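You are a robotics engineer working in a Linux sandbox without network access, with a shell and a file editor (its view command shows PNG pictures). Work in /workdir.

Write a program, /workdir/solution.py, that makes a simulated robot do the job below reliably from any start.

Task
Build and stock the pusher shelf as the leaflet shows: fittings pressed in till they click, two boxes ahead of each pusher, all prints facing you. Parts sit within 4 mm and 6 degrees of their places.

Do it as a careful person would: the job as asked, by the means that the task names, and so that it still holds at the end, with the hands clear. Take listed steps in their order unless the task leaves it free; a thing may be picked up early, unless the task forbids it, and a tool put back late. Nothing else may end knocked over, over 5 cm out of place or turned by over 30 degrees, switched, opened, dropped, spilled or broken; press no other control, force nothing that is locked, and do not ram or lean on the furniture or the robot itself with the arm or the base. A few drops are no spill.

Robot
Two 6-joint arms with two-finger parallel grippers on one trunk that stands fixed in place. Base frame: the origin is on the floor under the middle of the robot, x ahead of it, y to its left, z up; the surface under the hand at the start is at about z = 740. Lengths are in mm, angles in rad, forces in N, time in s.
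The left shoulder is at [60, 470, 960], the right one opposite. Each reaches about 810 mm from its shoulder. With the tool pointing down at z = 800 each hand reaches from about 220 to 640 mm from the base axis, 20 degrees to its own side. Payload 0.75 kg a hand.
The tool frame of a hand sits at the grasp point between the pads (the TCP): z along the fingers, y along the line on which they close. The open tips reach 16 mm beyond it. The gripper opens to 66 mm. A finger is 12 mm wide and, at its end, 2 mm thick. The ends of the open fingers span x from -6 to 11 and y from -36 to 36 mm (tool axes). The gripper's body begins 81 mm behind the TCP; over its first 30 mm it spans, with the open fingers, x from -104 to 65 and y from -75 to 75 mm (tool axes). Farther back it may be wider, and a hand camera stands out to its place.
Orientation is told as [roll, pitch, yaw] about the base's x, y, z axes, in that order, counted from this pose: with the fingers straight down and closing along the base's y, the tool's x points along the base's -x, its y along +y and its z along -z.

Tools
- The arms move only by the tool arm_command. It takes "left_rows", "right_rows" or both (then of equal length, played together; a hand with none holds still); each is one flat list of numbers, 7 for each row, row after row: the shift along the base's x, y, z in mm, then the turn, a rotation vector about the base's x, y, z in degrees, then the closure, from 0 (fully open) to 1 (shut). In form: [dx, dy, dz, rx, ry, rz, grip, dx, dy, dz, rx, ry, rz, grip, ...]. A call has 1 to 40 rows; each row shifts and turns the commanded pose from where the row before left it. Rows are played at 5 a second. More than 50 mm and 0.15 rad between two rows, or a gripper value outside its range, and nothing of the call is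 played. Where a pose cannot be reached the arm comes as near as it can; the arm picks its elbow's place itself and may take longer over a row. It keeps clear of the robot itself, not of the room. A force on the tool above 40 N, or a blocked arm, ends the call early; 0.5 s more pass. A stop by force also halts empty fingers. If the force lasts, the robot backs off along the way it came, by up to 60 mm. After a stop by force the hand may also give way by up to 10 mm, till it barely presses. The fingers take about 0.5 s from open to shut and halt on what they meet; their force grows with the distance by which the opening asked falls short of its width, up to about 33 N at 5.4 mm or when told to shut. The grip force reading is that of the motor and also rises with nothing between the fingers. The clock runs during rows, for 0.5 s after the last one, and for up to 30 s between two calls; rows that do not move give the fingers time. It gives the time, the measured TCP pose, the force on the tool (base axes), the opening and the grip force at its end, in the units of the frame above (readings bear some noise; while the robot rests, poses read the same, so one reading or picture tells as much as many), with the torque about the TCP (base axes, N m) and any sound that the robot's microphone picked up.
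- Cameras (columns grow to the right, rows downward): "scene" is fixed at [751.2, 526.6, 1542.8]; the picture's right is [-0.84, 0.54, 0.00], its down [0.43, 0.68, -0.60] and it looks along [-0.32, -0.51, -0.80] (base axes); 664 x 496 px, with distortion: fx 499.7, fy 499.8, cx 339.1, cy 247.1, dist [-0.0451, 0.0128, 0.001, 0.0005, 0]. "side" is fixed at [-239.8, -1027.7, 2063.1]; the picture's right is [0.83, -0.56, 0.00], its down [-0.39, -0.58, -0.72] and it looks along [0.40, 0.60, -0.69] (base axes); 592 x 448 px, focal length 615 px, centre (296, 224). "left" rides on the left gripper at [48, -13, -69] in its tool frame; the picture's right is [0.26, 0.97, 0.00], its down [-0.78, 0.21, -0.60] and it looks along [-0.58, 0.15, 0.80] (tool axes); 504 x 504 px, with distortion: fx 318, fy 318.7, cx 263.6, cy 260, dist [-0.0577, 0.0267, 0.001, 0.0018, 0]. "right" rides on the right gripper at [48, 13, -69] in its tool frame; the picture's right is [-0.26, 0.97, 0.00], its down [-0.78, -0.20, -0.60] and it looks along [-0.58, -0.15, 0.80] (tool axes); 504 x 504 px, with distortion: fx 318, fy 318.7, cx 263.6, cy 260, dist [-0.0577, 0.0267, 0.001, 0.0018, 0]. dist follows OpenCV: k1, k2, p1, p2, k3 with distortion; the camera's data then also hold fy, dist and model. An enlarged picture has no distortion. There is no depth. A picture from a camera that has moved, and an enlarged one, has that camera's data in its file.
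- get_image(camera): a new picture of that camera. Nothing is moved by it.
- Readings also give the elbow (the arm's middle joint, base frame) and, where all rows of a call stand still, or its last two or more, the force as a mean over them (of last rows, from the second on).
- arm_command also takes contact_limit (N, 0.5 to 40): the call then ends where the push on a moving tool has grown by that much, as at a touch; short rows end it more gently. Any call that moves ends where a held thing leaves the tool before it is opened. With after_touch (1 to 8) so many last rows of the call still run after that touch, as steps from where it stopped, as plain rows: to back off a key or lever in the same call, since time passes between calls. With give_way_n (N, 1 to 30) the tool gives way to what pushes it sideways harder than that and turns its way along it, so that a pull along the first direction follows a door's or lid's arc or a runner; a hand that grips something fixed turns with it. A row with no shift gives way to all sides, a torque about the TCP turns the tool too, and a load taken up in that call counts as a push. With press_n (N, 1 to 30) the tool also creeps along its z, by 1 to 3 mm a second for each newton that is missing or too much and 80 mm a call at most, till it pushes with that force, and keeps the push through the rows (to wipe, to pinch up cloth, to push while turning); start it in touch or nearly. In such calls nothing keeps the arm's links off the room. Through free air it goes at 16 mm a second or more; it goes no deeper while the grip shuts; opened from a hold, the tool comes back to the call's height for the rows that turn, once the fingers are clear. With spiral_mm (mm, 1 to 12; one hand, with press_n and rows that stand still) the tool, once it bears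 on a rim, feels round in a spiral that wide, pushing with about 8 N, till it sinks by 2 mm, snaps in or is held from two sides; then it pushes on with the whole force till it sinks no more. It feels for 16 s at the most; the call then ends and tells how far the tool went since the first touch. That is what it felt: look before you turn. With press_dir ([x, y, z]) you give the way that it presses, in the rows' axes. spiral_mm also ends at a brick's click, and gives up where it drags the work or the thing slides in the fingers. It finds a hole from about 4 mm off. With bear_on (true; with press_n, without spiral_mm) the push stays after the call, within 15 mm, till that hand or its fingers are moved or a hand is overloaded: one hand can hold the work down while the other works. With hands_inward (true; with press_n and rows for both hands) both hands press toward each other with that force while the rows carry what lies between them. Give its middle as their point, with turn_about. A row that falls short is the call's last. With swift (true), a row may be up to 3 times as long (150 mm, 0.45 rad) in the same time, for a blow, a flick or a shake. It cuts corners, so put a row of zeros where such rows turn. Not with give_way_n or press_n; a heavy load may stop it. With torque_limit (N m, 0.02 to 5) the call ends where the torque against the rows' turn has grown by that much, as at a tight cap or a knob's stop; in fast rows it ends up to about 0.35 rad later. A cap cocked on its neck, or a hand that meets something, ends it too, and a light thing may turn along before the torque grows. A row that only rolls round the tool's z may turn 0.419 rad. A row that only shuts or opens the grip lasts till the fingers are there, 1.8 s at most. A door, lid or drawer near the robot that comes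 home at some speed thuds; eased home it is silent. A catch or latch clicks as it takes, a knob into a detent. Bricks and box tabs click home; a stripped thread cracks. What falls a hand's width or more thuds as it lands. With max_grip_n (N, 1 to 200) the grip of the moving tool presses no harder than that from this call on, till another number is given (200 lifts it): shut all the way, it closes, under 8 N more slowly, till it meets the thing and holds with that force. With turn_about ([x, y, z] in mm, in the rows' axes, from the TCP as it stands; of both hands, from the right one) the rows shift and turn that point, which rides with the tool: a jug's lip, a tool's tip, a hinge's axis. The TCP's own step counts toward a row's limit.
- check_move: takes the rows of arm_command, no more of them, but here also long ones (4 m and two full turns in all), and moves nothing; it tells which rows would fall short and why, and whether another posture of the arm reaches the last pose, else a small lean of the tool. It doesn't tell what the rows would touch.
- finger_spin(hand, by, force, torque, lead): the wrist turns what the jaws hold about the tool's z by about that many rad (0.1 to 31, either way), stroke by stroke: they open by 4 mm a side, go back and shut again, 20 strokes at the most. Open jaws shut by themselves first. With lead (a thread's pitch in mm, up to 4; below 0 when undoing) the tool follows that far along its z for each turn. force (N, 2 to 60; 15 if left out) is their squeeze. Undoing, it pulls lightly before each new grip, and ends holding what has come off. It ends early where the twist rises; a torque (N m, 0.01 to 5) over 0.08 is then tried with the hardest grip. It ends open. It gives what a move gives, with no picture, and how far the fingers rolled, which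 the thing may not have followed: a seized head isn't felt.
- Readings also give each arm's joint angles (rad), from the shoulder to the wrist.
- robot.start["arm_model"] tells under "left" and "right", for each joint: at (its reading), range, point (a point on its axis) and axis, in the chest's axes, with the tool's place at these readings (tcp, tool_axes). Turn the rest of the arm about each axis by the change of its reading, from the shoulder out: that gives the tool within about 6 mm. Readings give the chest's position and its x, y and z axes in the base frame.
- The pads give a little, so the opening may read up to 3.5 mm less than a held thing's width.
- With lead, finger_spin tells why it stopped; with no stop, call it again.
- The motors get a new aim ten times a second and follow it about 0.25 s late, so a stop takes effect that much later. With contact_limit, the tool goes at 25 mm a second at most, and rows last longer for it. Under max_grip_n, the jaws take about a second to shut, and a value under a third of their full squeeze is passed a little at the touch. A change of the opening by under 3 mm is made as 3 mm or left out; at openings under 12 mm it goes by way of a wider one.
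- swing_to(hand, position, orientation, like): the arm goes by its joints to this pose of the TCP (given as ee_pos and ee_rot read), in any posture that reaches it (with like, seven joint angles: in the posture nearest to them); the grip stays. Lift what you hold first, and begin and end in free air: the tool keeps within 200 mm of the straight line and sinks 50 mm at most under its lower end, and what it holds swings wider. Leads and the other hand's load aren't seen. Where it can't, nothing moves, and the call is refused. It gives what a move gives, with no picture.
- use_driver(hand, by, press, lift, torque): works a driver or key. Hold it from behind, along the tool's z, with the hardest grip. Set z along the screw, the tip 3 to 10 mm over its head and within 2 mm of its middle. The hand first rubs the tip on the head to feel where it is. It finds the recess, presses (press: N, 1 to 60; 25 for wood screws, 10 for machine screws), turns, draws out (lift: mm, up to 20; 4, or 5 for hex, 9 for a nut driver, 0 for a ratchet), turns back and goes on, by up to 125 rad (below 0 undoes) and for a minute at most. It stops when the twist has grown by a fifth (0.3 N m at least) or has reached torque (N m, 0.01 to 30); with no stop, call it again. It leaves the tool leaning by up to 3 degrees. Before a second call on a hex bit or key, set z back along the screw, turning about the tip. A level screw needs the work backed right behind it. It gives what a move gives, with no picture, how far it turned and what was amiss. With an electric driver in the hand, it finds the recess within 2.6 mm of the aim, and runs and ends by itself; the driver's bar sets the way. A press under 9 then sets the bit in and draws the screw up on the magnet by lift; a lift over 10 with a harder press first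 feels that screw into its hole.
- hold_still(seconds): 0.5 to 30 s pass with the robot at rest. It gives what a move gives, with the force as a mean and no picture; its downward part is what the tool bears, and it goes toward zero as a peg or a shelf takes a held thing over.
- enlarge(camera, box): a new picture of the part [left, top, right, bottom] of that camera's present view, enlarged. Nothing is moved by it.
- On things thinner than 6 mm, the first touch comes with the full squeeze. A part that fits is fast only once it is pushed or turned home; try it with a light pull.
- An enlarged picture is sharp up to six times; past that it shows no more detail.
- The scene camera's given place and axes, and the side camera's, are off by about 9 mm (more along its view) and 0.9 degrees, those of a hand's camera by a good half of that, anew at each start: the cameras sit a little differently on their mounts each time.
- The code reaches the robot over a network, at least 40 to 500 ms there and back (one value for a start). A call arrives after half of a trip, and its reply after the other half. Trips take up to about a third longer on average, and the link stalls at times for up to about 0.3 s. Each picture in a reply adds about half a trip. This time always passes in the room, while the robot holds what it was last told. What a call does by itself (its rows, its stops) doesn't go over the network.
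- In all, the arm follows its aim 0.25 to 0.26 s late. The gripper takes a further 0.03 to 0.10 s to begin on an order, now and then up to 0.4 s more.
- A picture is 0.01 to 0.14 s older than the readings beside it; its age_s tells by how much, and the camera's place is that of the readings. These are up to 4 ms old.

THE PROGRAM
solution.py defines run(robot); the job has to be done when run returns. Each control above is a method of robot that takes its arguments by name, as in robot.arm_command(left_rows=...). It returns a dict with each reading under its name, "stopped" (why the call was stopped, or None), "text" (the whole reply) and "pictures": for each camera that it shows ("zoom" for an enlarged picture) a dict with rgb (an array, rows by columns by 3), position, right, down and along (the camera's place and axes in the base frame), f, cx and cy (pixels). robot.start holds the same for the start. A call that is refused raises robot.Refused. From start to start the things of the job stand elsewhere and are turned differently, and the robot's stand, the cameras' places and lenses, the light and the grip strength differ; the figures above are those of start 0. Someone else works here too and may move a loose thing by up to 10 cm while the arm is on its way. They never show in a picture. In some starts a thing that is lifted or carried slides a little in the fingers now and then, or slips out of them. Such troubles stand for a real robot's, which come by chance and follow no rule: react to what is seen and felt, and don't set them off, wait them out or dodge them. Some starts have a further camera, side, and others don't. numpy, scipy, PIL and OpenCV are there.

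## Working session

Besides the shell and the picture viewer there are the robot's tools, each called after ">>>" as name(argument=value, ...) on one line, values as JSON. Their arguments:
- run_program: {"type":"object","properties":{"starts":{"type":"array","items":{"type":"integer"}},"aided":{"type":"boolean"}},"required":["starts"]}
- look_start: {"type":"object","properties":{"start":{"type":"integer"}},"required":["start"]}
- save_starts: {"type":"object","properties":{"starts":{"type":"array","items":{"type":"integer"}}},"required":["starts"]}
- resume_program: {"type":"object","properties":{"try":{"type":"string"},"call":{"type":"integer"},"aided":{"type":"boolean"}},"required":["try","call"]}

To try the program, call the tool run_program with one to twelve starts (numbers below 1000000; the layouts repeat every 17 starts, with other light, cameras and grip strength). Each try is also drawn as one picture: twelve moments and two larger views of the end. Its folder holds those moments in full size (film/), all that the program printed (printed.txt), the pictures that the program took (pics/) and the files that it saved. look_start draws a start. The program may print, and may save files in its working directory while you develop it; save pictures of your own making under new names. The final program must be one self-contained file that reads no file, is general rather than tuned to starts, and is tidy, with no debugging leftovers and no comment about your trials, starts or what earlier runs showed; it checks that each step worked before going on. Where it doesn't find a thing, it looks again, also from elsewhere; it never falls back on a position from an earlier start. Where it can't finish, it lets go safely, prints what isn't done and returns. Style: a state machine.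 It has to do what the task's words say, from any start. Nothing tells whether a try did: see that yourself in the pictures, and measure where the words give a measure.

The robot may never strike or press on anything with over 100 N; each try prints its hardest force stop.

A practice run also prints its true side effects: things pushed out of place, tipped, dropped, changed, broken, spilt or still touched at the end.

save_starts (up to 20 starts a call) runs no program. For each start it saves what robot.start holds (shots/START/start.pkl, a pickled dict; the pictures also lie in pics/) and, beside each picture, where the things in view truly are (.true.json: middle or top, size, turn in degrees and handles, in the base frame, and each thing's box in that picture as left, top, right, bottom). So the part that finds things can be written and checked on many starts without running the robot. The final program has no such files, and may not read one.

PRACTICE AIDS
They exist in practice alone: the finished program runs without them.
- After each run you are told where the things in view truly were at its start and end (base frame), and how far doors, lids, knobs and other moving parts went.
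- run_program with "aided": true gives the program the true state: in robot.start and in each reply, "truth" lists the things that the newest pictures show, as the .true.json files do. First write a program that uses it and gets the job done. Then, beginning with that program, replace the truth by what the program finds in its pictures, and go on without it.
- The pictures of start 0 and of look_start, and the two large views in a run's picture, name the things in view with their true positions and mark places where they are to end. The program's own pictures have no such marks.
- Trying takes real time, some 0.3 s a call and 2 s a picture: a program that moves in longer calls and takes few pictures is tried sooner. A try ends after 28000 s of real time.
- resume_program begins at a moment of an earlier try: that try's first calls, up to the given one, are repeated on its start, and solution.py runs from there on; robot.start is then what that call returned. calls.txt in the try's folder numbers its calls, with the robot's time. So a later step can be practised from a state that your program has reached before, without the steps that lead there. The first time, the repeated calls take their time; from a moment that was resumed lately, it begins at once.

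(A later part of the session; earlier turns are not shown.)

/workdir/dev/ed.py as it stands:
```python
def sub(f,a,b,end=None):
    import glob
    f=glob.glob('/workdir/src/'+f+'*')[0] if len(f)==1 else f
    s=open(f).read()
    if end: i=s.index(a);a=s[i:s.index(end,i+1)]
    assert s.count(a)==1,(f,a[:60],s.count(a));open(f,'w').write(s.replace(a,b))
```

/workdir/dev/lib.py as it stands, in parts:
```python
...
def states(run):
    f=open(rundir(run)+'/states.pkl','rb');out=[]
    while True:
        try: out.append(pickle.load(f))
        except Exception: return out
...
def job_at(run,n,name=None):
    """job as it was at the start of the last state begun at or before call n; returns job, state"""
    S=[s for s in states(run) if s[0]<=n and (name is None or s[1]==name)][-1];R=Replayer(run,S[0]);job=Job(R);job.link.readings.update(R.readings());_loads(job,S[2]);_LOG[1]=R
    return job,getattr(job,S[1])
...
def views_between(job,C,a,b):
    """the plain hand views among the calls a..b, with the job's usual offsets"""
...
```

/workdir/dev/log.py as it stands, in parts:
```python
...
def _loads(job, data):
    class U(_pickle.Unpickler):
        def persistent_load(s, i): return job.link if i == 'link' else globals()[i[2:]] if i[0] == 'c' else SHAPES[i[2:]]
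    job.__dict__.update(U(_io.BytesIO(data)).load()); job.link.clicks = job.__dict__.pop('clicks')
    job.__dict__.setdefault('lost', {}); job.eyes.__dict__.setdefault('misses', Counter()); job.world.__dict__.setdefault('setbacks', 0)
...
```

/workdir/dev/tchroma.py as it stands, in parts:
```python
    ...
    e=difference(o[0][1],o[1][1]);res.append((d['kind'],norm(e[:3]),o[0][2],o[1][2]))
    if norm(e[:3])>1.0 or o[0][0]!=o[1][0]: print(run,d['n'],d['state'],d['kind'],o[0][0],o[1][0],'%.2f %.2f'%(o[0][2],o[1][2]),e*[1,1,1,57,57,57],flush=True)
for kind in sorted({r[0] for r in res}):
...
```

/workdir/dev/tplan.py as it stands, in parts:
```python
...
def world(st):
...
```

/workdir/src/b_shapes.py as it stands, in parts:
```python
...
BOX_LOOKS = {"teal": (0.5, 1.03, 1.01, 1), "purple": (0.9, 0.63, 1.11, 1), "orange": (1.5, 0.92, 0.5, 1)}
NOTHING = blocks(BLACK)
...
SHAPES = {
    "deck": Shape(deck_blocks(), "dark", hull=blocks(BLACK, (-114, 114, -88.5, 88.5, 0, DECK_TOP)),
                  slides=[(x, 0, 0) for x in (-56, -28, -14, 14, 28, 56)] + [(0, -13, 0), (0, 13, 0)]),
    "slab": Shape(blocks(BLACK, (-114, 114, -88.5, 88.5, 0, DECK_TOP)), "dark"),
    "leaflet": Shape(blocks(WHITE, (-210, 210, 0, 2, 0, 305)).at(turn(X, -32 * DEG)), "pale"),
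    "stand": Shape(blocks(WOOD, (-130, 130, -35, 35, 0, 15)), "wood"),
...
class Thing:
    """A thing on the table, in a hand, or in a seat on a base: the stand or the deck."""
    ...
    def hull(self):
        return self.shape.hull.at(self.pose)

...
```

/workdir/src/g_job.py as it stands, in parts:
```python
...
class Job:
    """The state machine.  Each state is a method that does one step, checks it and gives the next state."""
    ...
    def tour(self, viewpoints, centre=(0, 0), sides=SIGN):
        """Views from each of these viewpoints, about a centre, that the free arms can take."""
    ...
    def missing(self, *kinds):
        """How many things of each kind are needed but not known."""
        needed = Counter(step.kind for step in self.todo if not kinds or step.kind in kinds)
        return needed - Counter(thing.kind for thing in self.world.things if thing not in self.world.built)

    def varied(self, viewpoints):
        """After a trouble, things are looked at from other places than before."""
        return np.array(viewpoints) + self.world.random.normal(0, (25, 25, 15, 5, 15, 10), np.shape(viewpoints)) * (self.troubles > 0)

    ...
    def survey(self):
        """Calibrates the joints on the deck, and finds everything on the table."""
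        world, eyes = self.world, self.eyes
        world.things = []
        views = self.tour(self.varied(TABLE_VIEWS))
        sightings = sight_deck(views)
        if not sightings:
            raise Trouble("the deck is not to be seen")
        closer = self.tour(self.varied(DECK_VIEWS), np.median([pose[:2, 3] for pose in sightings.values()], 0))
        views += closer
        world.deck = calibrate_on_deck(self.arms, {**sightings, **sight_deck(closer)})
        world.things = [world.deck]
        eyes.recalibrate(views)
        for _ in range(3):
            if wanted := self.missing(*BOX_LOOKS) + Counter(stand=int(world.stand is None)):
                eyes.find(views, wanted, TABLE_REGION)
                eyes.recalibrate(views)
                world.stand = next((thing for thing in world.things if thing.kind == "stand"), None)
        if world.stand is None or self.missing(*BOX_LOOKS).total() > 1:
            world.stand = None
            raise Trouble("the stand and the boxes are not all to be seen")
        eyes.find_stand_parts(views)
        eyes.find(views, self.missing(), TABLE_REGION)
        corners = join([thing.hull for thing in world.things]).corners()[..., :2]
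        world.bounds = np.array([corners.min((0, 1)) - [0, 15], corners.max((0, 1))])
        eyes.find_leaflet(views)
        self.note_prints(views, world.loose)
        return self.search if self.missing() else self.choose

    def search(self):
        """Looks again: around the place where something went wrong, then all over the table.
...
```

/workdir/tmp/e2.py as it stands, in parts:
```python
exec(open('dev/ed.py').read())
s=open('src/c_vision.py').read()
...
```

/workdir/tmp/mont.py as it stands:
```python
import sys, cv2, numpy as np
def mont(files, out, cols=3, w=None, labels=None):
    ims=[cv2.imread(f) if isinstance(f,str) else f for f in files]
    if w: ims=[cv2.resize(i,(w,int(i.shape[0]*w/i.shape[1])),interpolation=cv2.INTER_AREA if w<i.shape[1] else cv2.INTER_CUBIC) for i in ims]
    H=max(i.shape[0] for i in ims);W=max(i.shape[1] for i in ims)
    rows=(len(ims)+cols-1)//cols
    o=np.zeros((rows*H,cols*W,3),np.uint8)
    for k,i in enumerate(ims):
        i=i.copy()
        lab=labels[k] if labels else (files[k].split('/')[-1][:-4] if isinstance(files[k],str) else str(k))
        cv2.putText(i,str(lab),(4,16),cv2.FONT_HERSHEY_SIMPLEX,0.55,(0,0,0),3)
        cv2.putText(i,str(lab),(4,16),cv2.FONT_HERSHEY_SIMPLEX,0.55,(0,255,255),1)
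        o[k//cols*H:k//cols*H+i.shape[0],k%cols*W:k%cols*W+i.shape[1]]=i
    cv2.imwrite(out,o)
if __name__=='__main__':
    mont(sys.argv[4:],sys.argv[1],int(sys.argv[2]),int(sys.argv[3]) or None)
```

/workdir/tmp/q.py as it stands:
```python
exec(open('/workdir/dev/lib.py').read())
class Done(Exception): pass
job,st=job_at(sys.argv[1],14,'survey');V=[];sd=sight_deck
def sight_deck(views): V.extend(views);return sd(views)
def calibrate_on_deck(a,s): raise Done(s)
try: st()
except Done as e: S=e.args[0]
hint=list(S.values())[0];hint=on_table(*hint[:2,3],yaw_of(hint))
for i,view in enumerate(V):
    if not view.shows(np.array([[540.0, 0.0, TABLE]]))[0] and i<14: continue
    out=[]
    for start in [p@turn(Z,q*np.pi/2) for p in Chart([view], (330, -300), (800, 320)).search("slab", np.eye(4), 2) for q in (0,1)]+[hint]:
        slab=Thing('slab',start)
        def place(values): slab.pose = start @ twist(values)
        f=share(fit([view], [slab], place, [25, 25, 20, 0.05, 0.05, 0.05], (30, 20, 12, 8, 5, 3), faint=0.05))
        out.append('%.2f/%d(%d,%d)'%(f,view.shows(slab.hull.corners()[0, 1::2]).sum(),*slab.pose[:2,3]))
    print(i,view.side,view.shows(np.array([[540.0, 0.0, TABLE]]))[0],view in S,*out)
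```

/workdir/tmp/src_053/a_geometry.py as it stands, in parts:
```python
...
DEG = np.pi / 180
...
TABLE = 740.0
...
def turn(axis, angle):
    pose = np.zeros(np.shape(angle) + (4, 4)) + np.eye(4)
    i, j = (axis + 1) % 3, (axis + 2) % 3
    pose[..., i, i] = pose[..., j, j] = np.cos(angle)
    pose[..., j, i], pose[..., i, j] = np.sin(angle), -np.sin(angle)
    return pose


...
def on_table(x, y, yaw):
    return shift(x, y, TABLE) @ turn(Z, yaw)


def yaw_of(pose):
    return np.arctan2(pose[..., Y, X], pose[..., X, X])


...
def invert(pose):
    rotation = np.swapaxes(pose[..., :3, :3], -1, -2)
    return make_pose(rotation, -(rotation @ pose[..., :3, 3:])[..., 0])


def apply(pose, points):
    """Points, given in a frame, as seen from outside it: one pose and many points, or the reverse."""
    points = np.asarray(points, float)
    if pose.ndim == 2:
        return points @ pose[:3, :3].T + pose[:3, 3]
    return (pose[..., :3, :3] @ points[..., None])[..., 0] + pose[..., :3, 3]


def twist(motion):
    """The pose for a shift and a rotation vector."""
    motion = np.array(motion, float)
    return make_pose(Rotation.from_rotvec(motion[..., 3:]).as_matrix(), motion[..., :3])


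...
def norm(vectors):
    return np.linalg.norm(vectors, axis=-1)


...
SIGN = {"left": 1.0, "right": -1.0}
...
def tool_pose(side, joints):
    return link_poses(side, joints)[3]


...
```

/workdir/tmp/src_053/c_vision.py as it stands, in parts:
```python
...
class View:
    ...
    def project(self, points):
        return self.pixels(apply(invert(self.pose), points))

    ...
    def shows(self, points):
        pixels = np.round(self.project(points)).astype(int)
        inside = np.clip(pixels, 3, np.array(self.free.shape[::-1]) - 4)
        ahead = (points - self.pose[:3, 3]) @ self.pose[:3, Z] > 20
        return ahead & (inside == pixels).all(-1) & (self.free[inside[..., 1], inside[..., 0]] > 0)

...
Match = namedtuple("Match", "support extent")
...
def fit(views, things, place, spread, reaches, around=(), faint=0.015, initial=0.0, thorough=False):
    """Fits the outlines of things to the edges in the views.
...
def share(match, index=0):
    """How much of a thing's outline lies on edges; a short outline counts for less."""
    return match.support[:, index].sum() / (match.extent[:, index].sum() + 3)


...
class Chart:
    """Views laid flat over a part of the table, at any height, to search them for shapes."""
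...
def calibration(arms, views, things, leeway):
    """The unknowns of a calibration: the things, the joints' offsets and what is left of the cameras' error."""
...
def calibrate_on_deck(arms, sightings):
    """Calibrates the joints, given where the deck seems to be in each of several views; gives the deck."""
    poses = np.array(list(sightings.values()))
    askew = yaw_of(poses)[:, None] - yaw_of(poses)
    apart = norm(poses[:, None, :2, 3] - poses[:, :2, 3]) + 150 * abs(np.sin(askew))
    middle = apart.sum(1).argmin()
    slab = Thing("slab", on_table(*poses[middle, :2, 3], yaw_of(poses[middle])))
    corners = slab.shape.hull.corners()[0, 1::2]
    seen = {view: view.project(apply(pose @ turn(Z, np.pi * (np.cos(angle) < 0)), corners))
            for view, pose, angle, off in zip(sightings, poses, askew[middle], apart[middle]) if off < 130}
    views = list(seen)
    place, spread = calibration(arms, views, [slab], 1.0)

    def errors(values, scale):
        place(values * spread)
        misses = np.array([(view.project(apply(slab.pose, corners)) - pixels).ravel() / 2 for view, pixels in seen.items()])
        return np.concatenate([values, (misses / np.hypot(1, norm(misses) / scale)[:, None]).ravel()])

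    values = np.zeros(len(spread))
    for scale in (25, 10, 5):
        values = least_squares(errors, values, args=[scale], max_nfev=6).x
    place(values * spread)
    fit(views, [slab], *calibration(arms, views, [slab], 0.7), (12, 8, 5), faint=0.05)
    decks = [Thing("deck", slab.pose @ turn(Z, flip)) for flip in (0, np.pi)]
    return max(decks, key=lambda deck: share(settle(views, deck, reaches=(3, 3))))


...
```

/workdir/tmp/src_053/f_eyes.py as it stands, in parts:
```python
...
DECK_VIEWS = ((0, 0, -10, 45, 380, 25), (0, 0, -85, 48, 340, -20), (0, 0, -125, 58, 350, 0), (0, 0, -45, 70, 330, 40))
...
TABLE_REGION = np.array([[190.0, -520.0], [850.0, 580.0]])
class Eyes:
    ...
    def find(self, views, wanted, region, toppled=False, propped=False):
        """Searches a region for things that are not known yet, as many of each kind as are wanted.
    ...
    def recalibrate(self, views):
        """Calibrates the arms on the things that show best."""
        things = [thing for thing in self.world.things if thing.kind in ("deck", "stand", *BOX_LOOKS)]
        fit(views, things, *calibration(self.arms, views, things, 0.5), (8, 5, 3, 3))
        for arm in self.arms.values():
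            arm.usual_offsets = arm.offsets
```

```bash
cd /workdir; export OMP_NUM_THREADS=1 OPENBLAS_NUM_THREADS=1; python3 - <<'EOF'
s=open('tmp/q.py').read()
s=s.replace('''        def place(values): slab.pose = start @ twist(values)
''','''        cam=view.pose
        def place(values): view.pose = start @ invert(start @ twist(values)) @ cam
''').replace('''        out.append(''','''        slab.pose=cam@invert(view.pose)@start;view.pose=cam
        out.append(''')
open('tmp/q.py','w').write(s)
EOF
python3 tmp/q.py 053_start103; python3 tmp/q.py 053_start106
```

```text
0 left True True 0.53/3(521,119) 0.37/3(489,133) 0.53/3(521,119) 0.58/3(540,133) 0.53/3(521,119)
1 left True True 0.75/3(518,126) 0.67/2(475,146) 0.34/3(517,39) 0.27/3(494,39) 0.75/3(518,126)
4 left True False 0.78/4(487,131) 0.67/4(472,131) 0.44/4(533,180) 0.78/4(487,131) 0.78/4(487,130)
5 left True False 0.77/4(492,129) 0.51/4(494,155) 0.77/4(492,129) 0.65/4(514,135) 0.77/4(492,129)
7 right True False 0.55/3(517,112) 0.50/3(498,141) 0.47/4(524,97) 0.47/3(505,89) 0.55/3(517,112)
8 right True False 0.45/3(550,76) 0.74/3(514,120) 0.33/3(517,43) 0.30/3(492,19) 0.74/3(514,120)
11 right True False 0.74/4(510,119) 0.49/4(486,112) 0.39/4(508,31) 0.35/4(492,46) 0.74/4(510,119)
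12 right True False 0.70/4(503,122) 0.57/4(478,106) 0.70/4(503,122) 0.57/4(478,107) 0.72/4(503,123)
14 left True True 0.48/4(538,141) 0.41/4(565,126) 0.67/4(513,115) 0.36/3(506,141) 0.67/4(513,115)
15 left True True 0.59/3(469,146) 0.72/3(482,190) 0.45/3(542,162) 0.49/2(515,159) 0.40/3(514,112)
16 left True False 0.42/2(531,105) 0.49/4(513,82) 0.44/3(530,134) 0.48/3(541,131) 0.62/3(508,116)
17 left True False 0.40/4(555,147) 0.66/2(525,145) 0.57/2(478,145) 0.88/1(486,164) 0.79/4(513,122)
18 right True True 0.70/2(510,110) 0.47/3(502,142) 0.48/4(558,136) 0.59/4(525,110) 0.59/4(525,110)
19 right True False 0.73/2(498,116) 0.63/3(483,107) 0.63/3(483,107) 0.55/2(486,61) 0.73/2(498,116)
20 right True False 0.74/2(501,117) 0.46/2(502,85) 0.45/3(471,149) 0.60/2(490,90) 0.77/3(503,122)
21 right False False 0.71/3(520,127) 0.35/4(490,127) 0.51/4(554,138) 0.67/4(537,144) 0.71/3(520,127)
0 left True False 0.41/4(577,-96) 0.48/4(595,-86) 0.44/4(561,-29) 0.49/4(601,-76) 0.52/4(594,-102)
1 left True False 0.67/3(568,-67) 0.41/3(529,-44) 0.49/4(523,-28) 0.67/3(568,-67) 0.65/3(575,-94)
4 left True False 0.75/4(542,-89) 0.61/4(570,-71) 0.52/4(498,-13) 0.75/4(542,-89) 0.42/4(567,-24)
5 left True False 0.72/4(548,-88) 0.50/4(505,-38) 0.66/3(577,-74) 0.72/4(548,-88) 0.39/3(551,-27)
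7 right True True 0.71/3(577,-76) 0.61/3(610,-46) 0.59/3(552,-93) 0.31/3(539,-134) 0.71/3(577,-76)
8 right True True 0.73/4(576,-85) 0.63/3(516,-107) 0.73/4(576,-85) 0.50/3(526,-72) 0.81/4(579,-86)
11 right True True 0.52/4(499,-133) 0.41/4(507,-180) 0.55/4(577,-100) 0.65/4(558,-145) 0.60/4(563,-138)
12 right True True 0.58/3(592,-102) 0.65/4(563,-119) 0.53/4(499,-114) 0.43/4(508,-166) 0.75/4(555,-65)
14 left True True 0.71/4(571,-71) 0.53/4(581,-57) 0.53/4(603,-44) 0.68/4(618,-53) 0.71/4(571,-71)
15 left True True 0.52/3(529,-58) 0.30/2(537,-33) 0.57/3(535,-39) 0.63/3(538,-3) 0.63/3(557,-83)
16 left True True 0.54/3(530,-71) 0.39/2(541,-36) 0.56/2(584,-76) 0.47/3(592,-58) 0.34/2(553,-95)
17 left True True 0.68/3(583,-83) 0.57/2(545,-55) 0.74/2(588,-46) 0.44/1(548,-34) 0.54/3(584,-87)
18 right True True 0.79/3(586,-74) 0.41/3(598,-61) 0.63/4(617,-101) 0.79/3(586,-74) 0.79/3(586,-74)
19 right True True 0.63/3(517,-111) 0.51/3(533,-174) 0.57/3(576,-102) 0.47/2(579,-137) 0.37/3(578,-102)
20 right True False 0.63/2(531,-105) 0.45/2(551,-134) 0.42/2(560,-112) 0.53/2(570,-113) 0.81/2(558,-77)
21 right True True 0.70/4(572,-84) 0.60/3(547,-56) 0.70/4(572,-84) 0.64/3(523,-107) 0.71/4(572,-84)
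```

```bash
cd /workdir; export OMP_NUM_THREADS=1 OPENBLAS_NUM_THREADS=1; python3 - <<'EOF'
exec(open('dev/ed.py').read())
sub('c','def sight_deck(views):','''def sight_deck(views, *hints):
    """Where the deck seems to be in each view that shows it; the views need not be calibrated."""
    sightings = {}
    for view in (view for view in views if hints or view.shows(np.array([[540.0, 0.0, TABLE]]))[0]):
        least, camera = 0.55, view.pose
        poses = Chart([view], (330, -300), (800, 320)).search("slab", np.eye(4), 2)
        for start in (*hints, *poses, *(pose @ turn(Z, np.pi / 2) for pose in poses)):
            slab = Thing("slab", start)

            def place(values):
                view.pose = start @ twist(values) @ invert(start) @ camera

            found = share(fit([view], [slab], place, [25, 25, 20, 0.05, 0.05, 0.05], (30, 20, 12, 8, 5, 3), faint=0.05))
            if found > least and view.shows(slab.hull.corners()[0, 1::2]).sum() > 2:
                least, sightings[view] = found, camera @ invert(view.pose) @ start
        view.pose = camera
    return sightings


def agreed(sightings):
    """The pose on the table that the sightings agree on best, and those near it, turned the same way round."""
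    poses = np.array(list(sightings.values()))
    askew = yaw_of(poses)[:, None] - yaw_of(poses)
    apart = norm(poses[:, None, :2, 3] - poses[:, :2, 3]) + 150 * abs(np.sin(askew))
    middle = apart.sum(1).argmin()
    near = {view: pose @ turn(Z, np.pi * (np.cos(angle) < 0))
            for view, pose, angle, off in zip(sightings, poses, askew[middle], apart[middle]) if off < 130}
    return on_table(*poses[middle, :2, 3], yaw_of(poses[middle])), near


def calibrate_on_deck(arms, start, sightings):
    """Calibrates the joints, given about where the deck is and where it seems to be in several views; gives the deck."""
    slab = Thing("slab", start)
    corners = slab.shape.hull.corners()[0, 1::2]
    seen = {view: view.project(apply(pose, corners)) for view, pose in sightings.items()}
''',end='    views = list(seen)')
sub('g','''        closer = self.tour(self.varied(DECK_VIEWS), np.median([pose[:2, 3] for pose in sightings.values()], 0))
        views += closer
        world.deck = calibrate_on_deck(self.arms, {**sightings, **sight_deck(closer)})
''','''        rough, _ = agreed(sightings)
        closer = self.tour(self.varied(DECK_VIEWS), rough[:2, 3])
        views += closer
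        world.deck = calibrate_on_deck(self.arms, *agreed({**sightings, **sight_deck(closer, rough)}))
''')
sub('f','''        """Calibrates the arms on the things that show best."""
''','''        """Calibrates the arms on the things that show best; tells how well the deck fits for the worse arm."""
''')
sub('f','''        fit(views, things, *calibration(self.arms, views, things, 0.5), (8, 5, 3, 3))
        for arm in self.arms.values():
            arm.usual_offsets = arm.offsets
''','''        match = fit(views, things, *calibration(self.arms, views, things, 0.5), (8, 5, 3, 3))
        for arm in self.arms.values():
            arm.usual_offsets = arm.offsets
        sides = np.array([view.side for view in views])
        return min(share(Match(*(part[sides == side] for part in match))) for side in self.arms)
''')
EOF
cat > dev/tcal.py <<'EOF'
exec(open('/workdir/dev/lib.py').read())
for run in sys.argv[1:]:
    run=os.path.basename(run);S=states(run);k=[i for i,s in enumerate(S) if s[1]=='survey'][0];job,st=job_at(run,S[k][0],'survey');t0=time.time()
    V=views_between(job,job.link.robot.C,S[k][0]+1,S[k+1][0]);A,B=V[:14],V[14:]
    for v in V: v.others=NOTHING
    s=sight_deck(A);rough,_=agreed(s);p,s=agreed({**s,**sight_deck(B,rough)});w=job.world;w.deck=calibrate_on_deck(job.arms,p,s);w.things=[w.deck]
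    q=job.eyes.recalibrate(V);job.eyes.find(V,job.missing(*BOX_LOOKS)+Counter(stand=1),TABLE_REGION);q2=job.eyes.recalibrate(V)
    old=Job(job.link.robot);_loads(old,[x for x in S if x[1]=='choose'][0][2])
    print(run,len(V),'sightings',sorted(Counter(v.side[0] for v in s).items()),'%.2f %.2f'%(q,q2),len(w.things),'doff',*['%.1f'%(abs(job.arms[x].offsets-old.arms[x].offsets).max()/DEG) for x in SIGN],'%.0fs'%(time.time()-t0),flush=True)
EOF
(python3 dev/tcal.py runs/053* > tmp/c1.txt 2>&1 & python3 dev/tcal.py runs/050* > tmp/c2.txt 2>&1; wait); cat tmp/c1.txt tmp/c2.txt
```

```text
053_start100 22 sightings [('l', 7), ('r', 7)] 0.71 0.72 8 doff 0.0 0.0 18s
053_start101 22 sightings [('l', 8), ('r', 8)] 0.73 0.73 8 doff 0.0 0.0 19s
053_start102 22 sightings [('l', 7), ('r', 6)] 0.77 0.77 8 doff 0.0 0.0 19s
053_start103 22 sightings [('l', 7), ('r', 7)] 0.73 0.73 8 doff 0.3 0.2 19s
053_start104 22 sightings [('l', 7), ('r', 4)] 0.75 0.75 8 doff 0.0 0.0 18s
053_start105 22 sightings [('l', 8), ('r', 6)] 0.70 0.72 8 doff 0.6 0.2 19s
053_start106 22 sightings [('l', 6), ('r', 6)] 0.72 0.76 8 doff 0.1 0.2 20s
053_start95 22 sightings [('l', 7), ('r', 7)] 0.78 0.78 8 doff 0.0 0.0 20s
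053_start96 22 sightings [('l', 7), ('r', 5)] 0.69 0.75 7 doff 0.2 0.1 19s
053_start97 22 sightings [('l', 7), ('r', 8)] 0.65 0.65 8 doff 0.4 0.3 20s
053_start98 22 sightings [('l', 6), ('r', 6)] 0.80 0.80 8 doff 0.0 0.3 19s
053_start99 22 sightings [('l', 7), ('r', 5)] 0.67 0.75 8 doff 0.0 0.0 19s
050_start66 22 sightings [('l', 7), ('r', 7)] 0.77 0.77 8 doff 0.1 0.0 18s
050_start67 22 sightings [('l', 8), ('r', 8)] 0.75 0.78 8 doff 0.3 0.4 19s
050_start68 22 sightings [('l', 7), ('r', 7)] 0.79 0.79 8 doff 0.0 0.1 19s
050_start69 22 sightings [('l', 7), ('r', 6)] 0.78 0.77 8 doff 0.1 0.2 19s
050_start70 22 sightings [('l', 7), ('r', 5)] 0.65 0.64 8 doff 0.0 0.1 19s
050_start71 22 sightings [('l', 7), ('r', 6)] 0.66 0.71 8 doff 0.5 0.1 19s
050_start73 22 sightings [('l', 8), ('r', 7)] 0.77 0.77 8 doff 0.1 0.1 20s
050_start74 22 sightings [('l', 7), ('r', 8)] 0.76 0.76 8 doff 0.1 0.1 20s
050_start76 22 sightings [('l', 5), ('r', 7)] 0.77 0.76 8 doff 0.0 0.0 20s
050_start77 22 sightings [('l', 6), ('r', 8)] 0.75 0.75 8 doff 0.1 0.0 20s
050_start78 22 sightings [('l', 7), ('r', 8)] 0.75 0.75 8 doff 0.0 0.0 20s
050_start81 22 sightings [('l', 6), ('r', 7)] 0.54 0.58 5 doff 1.3 0.4 19s
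```

```bash
cd /workdir; export OMP_NUM_THREADS=1 OPENBLAS_NUM_THREADS=1; cat > tmp/q.py <<'EOF'
exec(open('/workdir/dev/lib.py').read())
run=sys.argv[1];S=states(run);k=[i for i,s in enumerate(S) if s[1]=='survey'][0];job,st=job_at(run,S[k][0],'survey');t0=time.time()
V=views_between(job,job.link.robot.C,S[k][0]+1,S[k+1][0]);A,B=V[:14],V[14:]
for v in V: v.others=NOTHING
s=sight_deck(A);rough,_=agreed(s);p,s=agreed({**s,**sight_deck(B,rough)});w=job.world
old=Job(job.link.robot);_loads(old,[x for x in S if x[1]=='choose'][0][2]);D=old.world.deck;print(D.pose[:3,3],yaw_of(D.pose)/DEG,[a.offsets/DEG for a in old.arms.values()])
for v,P in s.items():
    a=old.arms[v.side];true=v.pose@invert(tool_pose(v.side,v.joints+a.offsets)@a.mount)@D.pose;c=SHAPES['slab'].hull.corners()[0,1::2]
    e=min((norm(v.project(apply(true@turn(Z,f),c))-v.project(apply(P,c))) for f in (0,np.pi)),key=sum)
    print(V.index(v),v.side,P[:3,3],round(yaw_of(P)/DEG),e.round())
w.deck=calibrate_on_deck(job.arms,p,s);w.things=[w.deck];print(w.deck.pose[:3,3],yaw_of(w.deck.pose)/DEG,[a.offsets/DEG for a in job.arms.values()])
for i in range(3): print(job.eyes.recalibrate(V),[a.offsets/DEG for a in job.arms.values()])
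EOF
python3 tmp/q.py 050_start81;python3 tmp/q.py 050_start70
```

```text
[516.8  30.  740. ] -90.07695147863053 [array([-1. ,  0.1, -0.4,  1.5,  3.5, -1.9]), array([ 0.6, -0.3,  0.5, -1.3,  1.1, -1.3])]
4 left [553.1  29.1 727.3] 90 [0. 1. 1. 1.]
5 left [555.5  19.2 724.7] 91 [0. 3. 2. 7.]
7 right [545.8  55.3 712.7] 88 [12. 16.  2.  8.]
8 right [536.3  46.2 730.7] 89 [ 1. 11.  5.  8.]
12 right [541.8  40.4 746.3] 88 [2. 1. 2. 2.]
14 left [526.2  -2.  761.6] 90 [ 1. 25.  3. 27.]
15 left [540.7  24.2 732. ] 92 [1. 2. 3. 5.]
16 left [544.3  19.3 741.8] 92 [ 8.  6. 15.  4.]
17 left [543.8  38.6 737.6] 89 [24. 26. 38. 53.]
18 right [532.2  36.1 731.5] 87 [ 2. 24.  9. 22.]
19 right [531.4  43.8 737.5] 88 [ 1. 13.  1.  3.]
20 right [531.1  45.  738.7] 88 [1. 9. 1. 2.]
21 right [530.6  38.9 727.8] 89 [ 2. 16.  8. 11.]
[535.4  25.3 740. ] -91.16071749942462 [array([-0.5,  0.6, -1.8,  0.2,  1.9, -2.1]), array([-0.6, -1.3,  0.6, -1.5,  0.5, -1.4])]
0.5397427849764533 [array([-0. ,  0.5, -1.4,  0.6,  2.1, -2. ]), array([-0.3, -0.4,  0.4, -1.5,  1.1, -1.1])]
0.5523704825496608 [array([-0.5,  0.4, -1.2,  1.1,  2.3, -2.1]), array([ 0.1, -0.4,  0.4, -1.5,  1.1, -1. ])]
0.5873544417232409 [array([-0.8,  1.2, -2.2,  1.5,  3.1, -2.4]), array([ 0.2, -0.3,  0.3, -1.5,  1.1, -0.9])]
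[560.9 -89.4 740. ] -178.65691825315957 [array([-0.7, -0.6,  0.2,  1.4,  1.5, -0.5]), array([-0.7, -0.3,  0.1,  1.1,  1.3,  1.5])]
0 left [ 584.1 -109.7  728.5] -177 [6. 1. 8. 2.]
1 left [ 584.8 -104.2  727.7] -180 [ 1.  1. 11.  7.]
4 left [573.3 -94.9 724.2] -179 [3. 1. 3. 1.]
7 right [572.1 -73.8 738.6] -177 [1. 1. 2. 3.]
8 right [571.9 -82.8 738.6] -176 [1. 1. 3. 4.]
11 right [555.7 -86.8 728.4] -177 [1. 2. 0. 1.]
14 left [ 568.9 -105.8  743.6] 180 [0. 1. 5. 6.]
15 left [568.5 -96.1 730.9] -178 [5. 1. 5. 1.]
16 left [570.6 -94.7 732.4] -178 [4. 0. 3. 1.]
17 left [ 588.3 -117.9  723.7] 180 [12.  2. 35. 19.]
19 right [565.2 -88.2 731.5] -177 [0. 1. 1. 1.]
21 right [567.8 -85.5 739. ] -176 [1. 1. 1. 1.]
[567.  -92.6 740. ] -179.01948837953012 [array([-0.9, -0.3, -0.2,  1.4,  1.2, -0.7]), array([-1.4, -0.1, -0.4,  1.3,  1.4,  1.3])]
0.6461338245604022 [array([-0.8, -0.7,  0.5,  1.4,  1.4, -0.6]), array([-0.8, -0.3,  0.1,  1.2,  1.2,  1.6])]
0.6477069358789391 [array([-0.8, -0.7,  0.5,  1.4,  1.4, -0.5]), array([-0.7, -0.3,  0.2,  1.2,  1.2,  1.6])]
0.6480686839874966 [array([-0.8, -0.7,  0.5,  1.4,  1.4, -0.5]), array([-0.7, -0.3,  0.1,  1.2,  1.2,  1.6])]
```

```bash
cd /workdir && wc -l src/*
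```

```text
   163 src/a_geometry.py
   319 src/b_shapes.py
   541 src/c_vision.py
   241 src/d_arm.py
   494 src/e_plan.py
   224 src/f_eyes.py
   600 src/g_job.py
  2582 total
```

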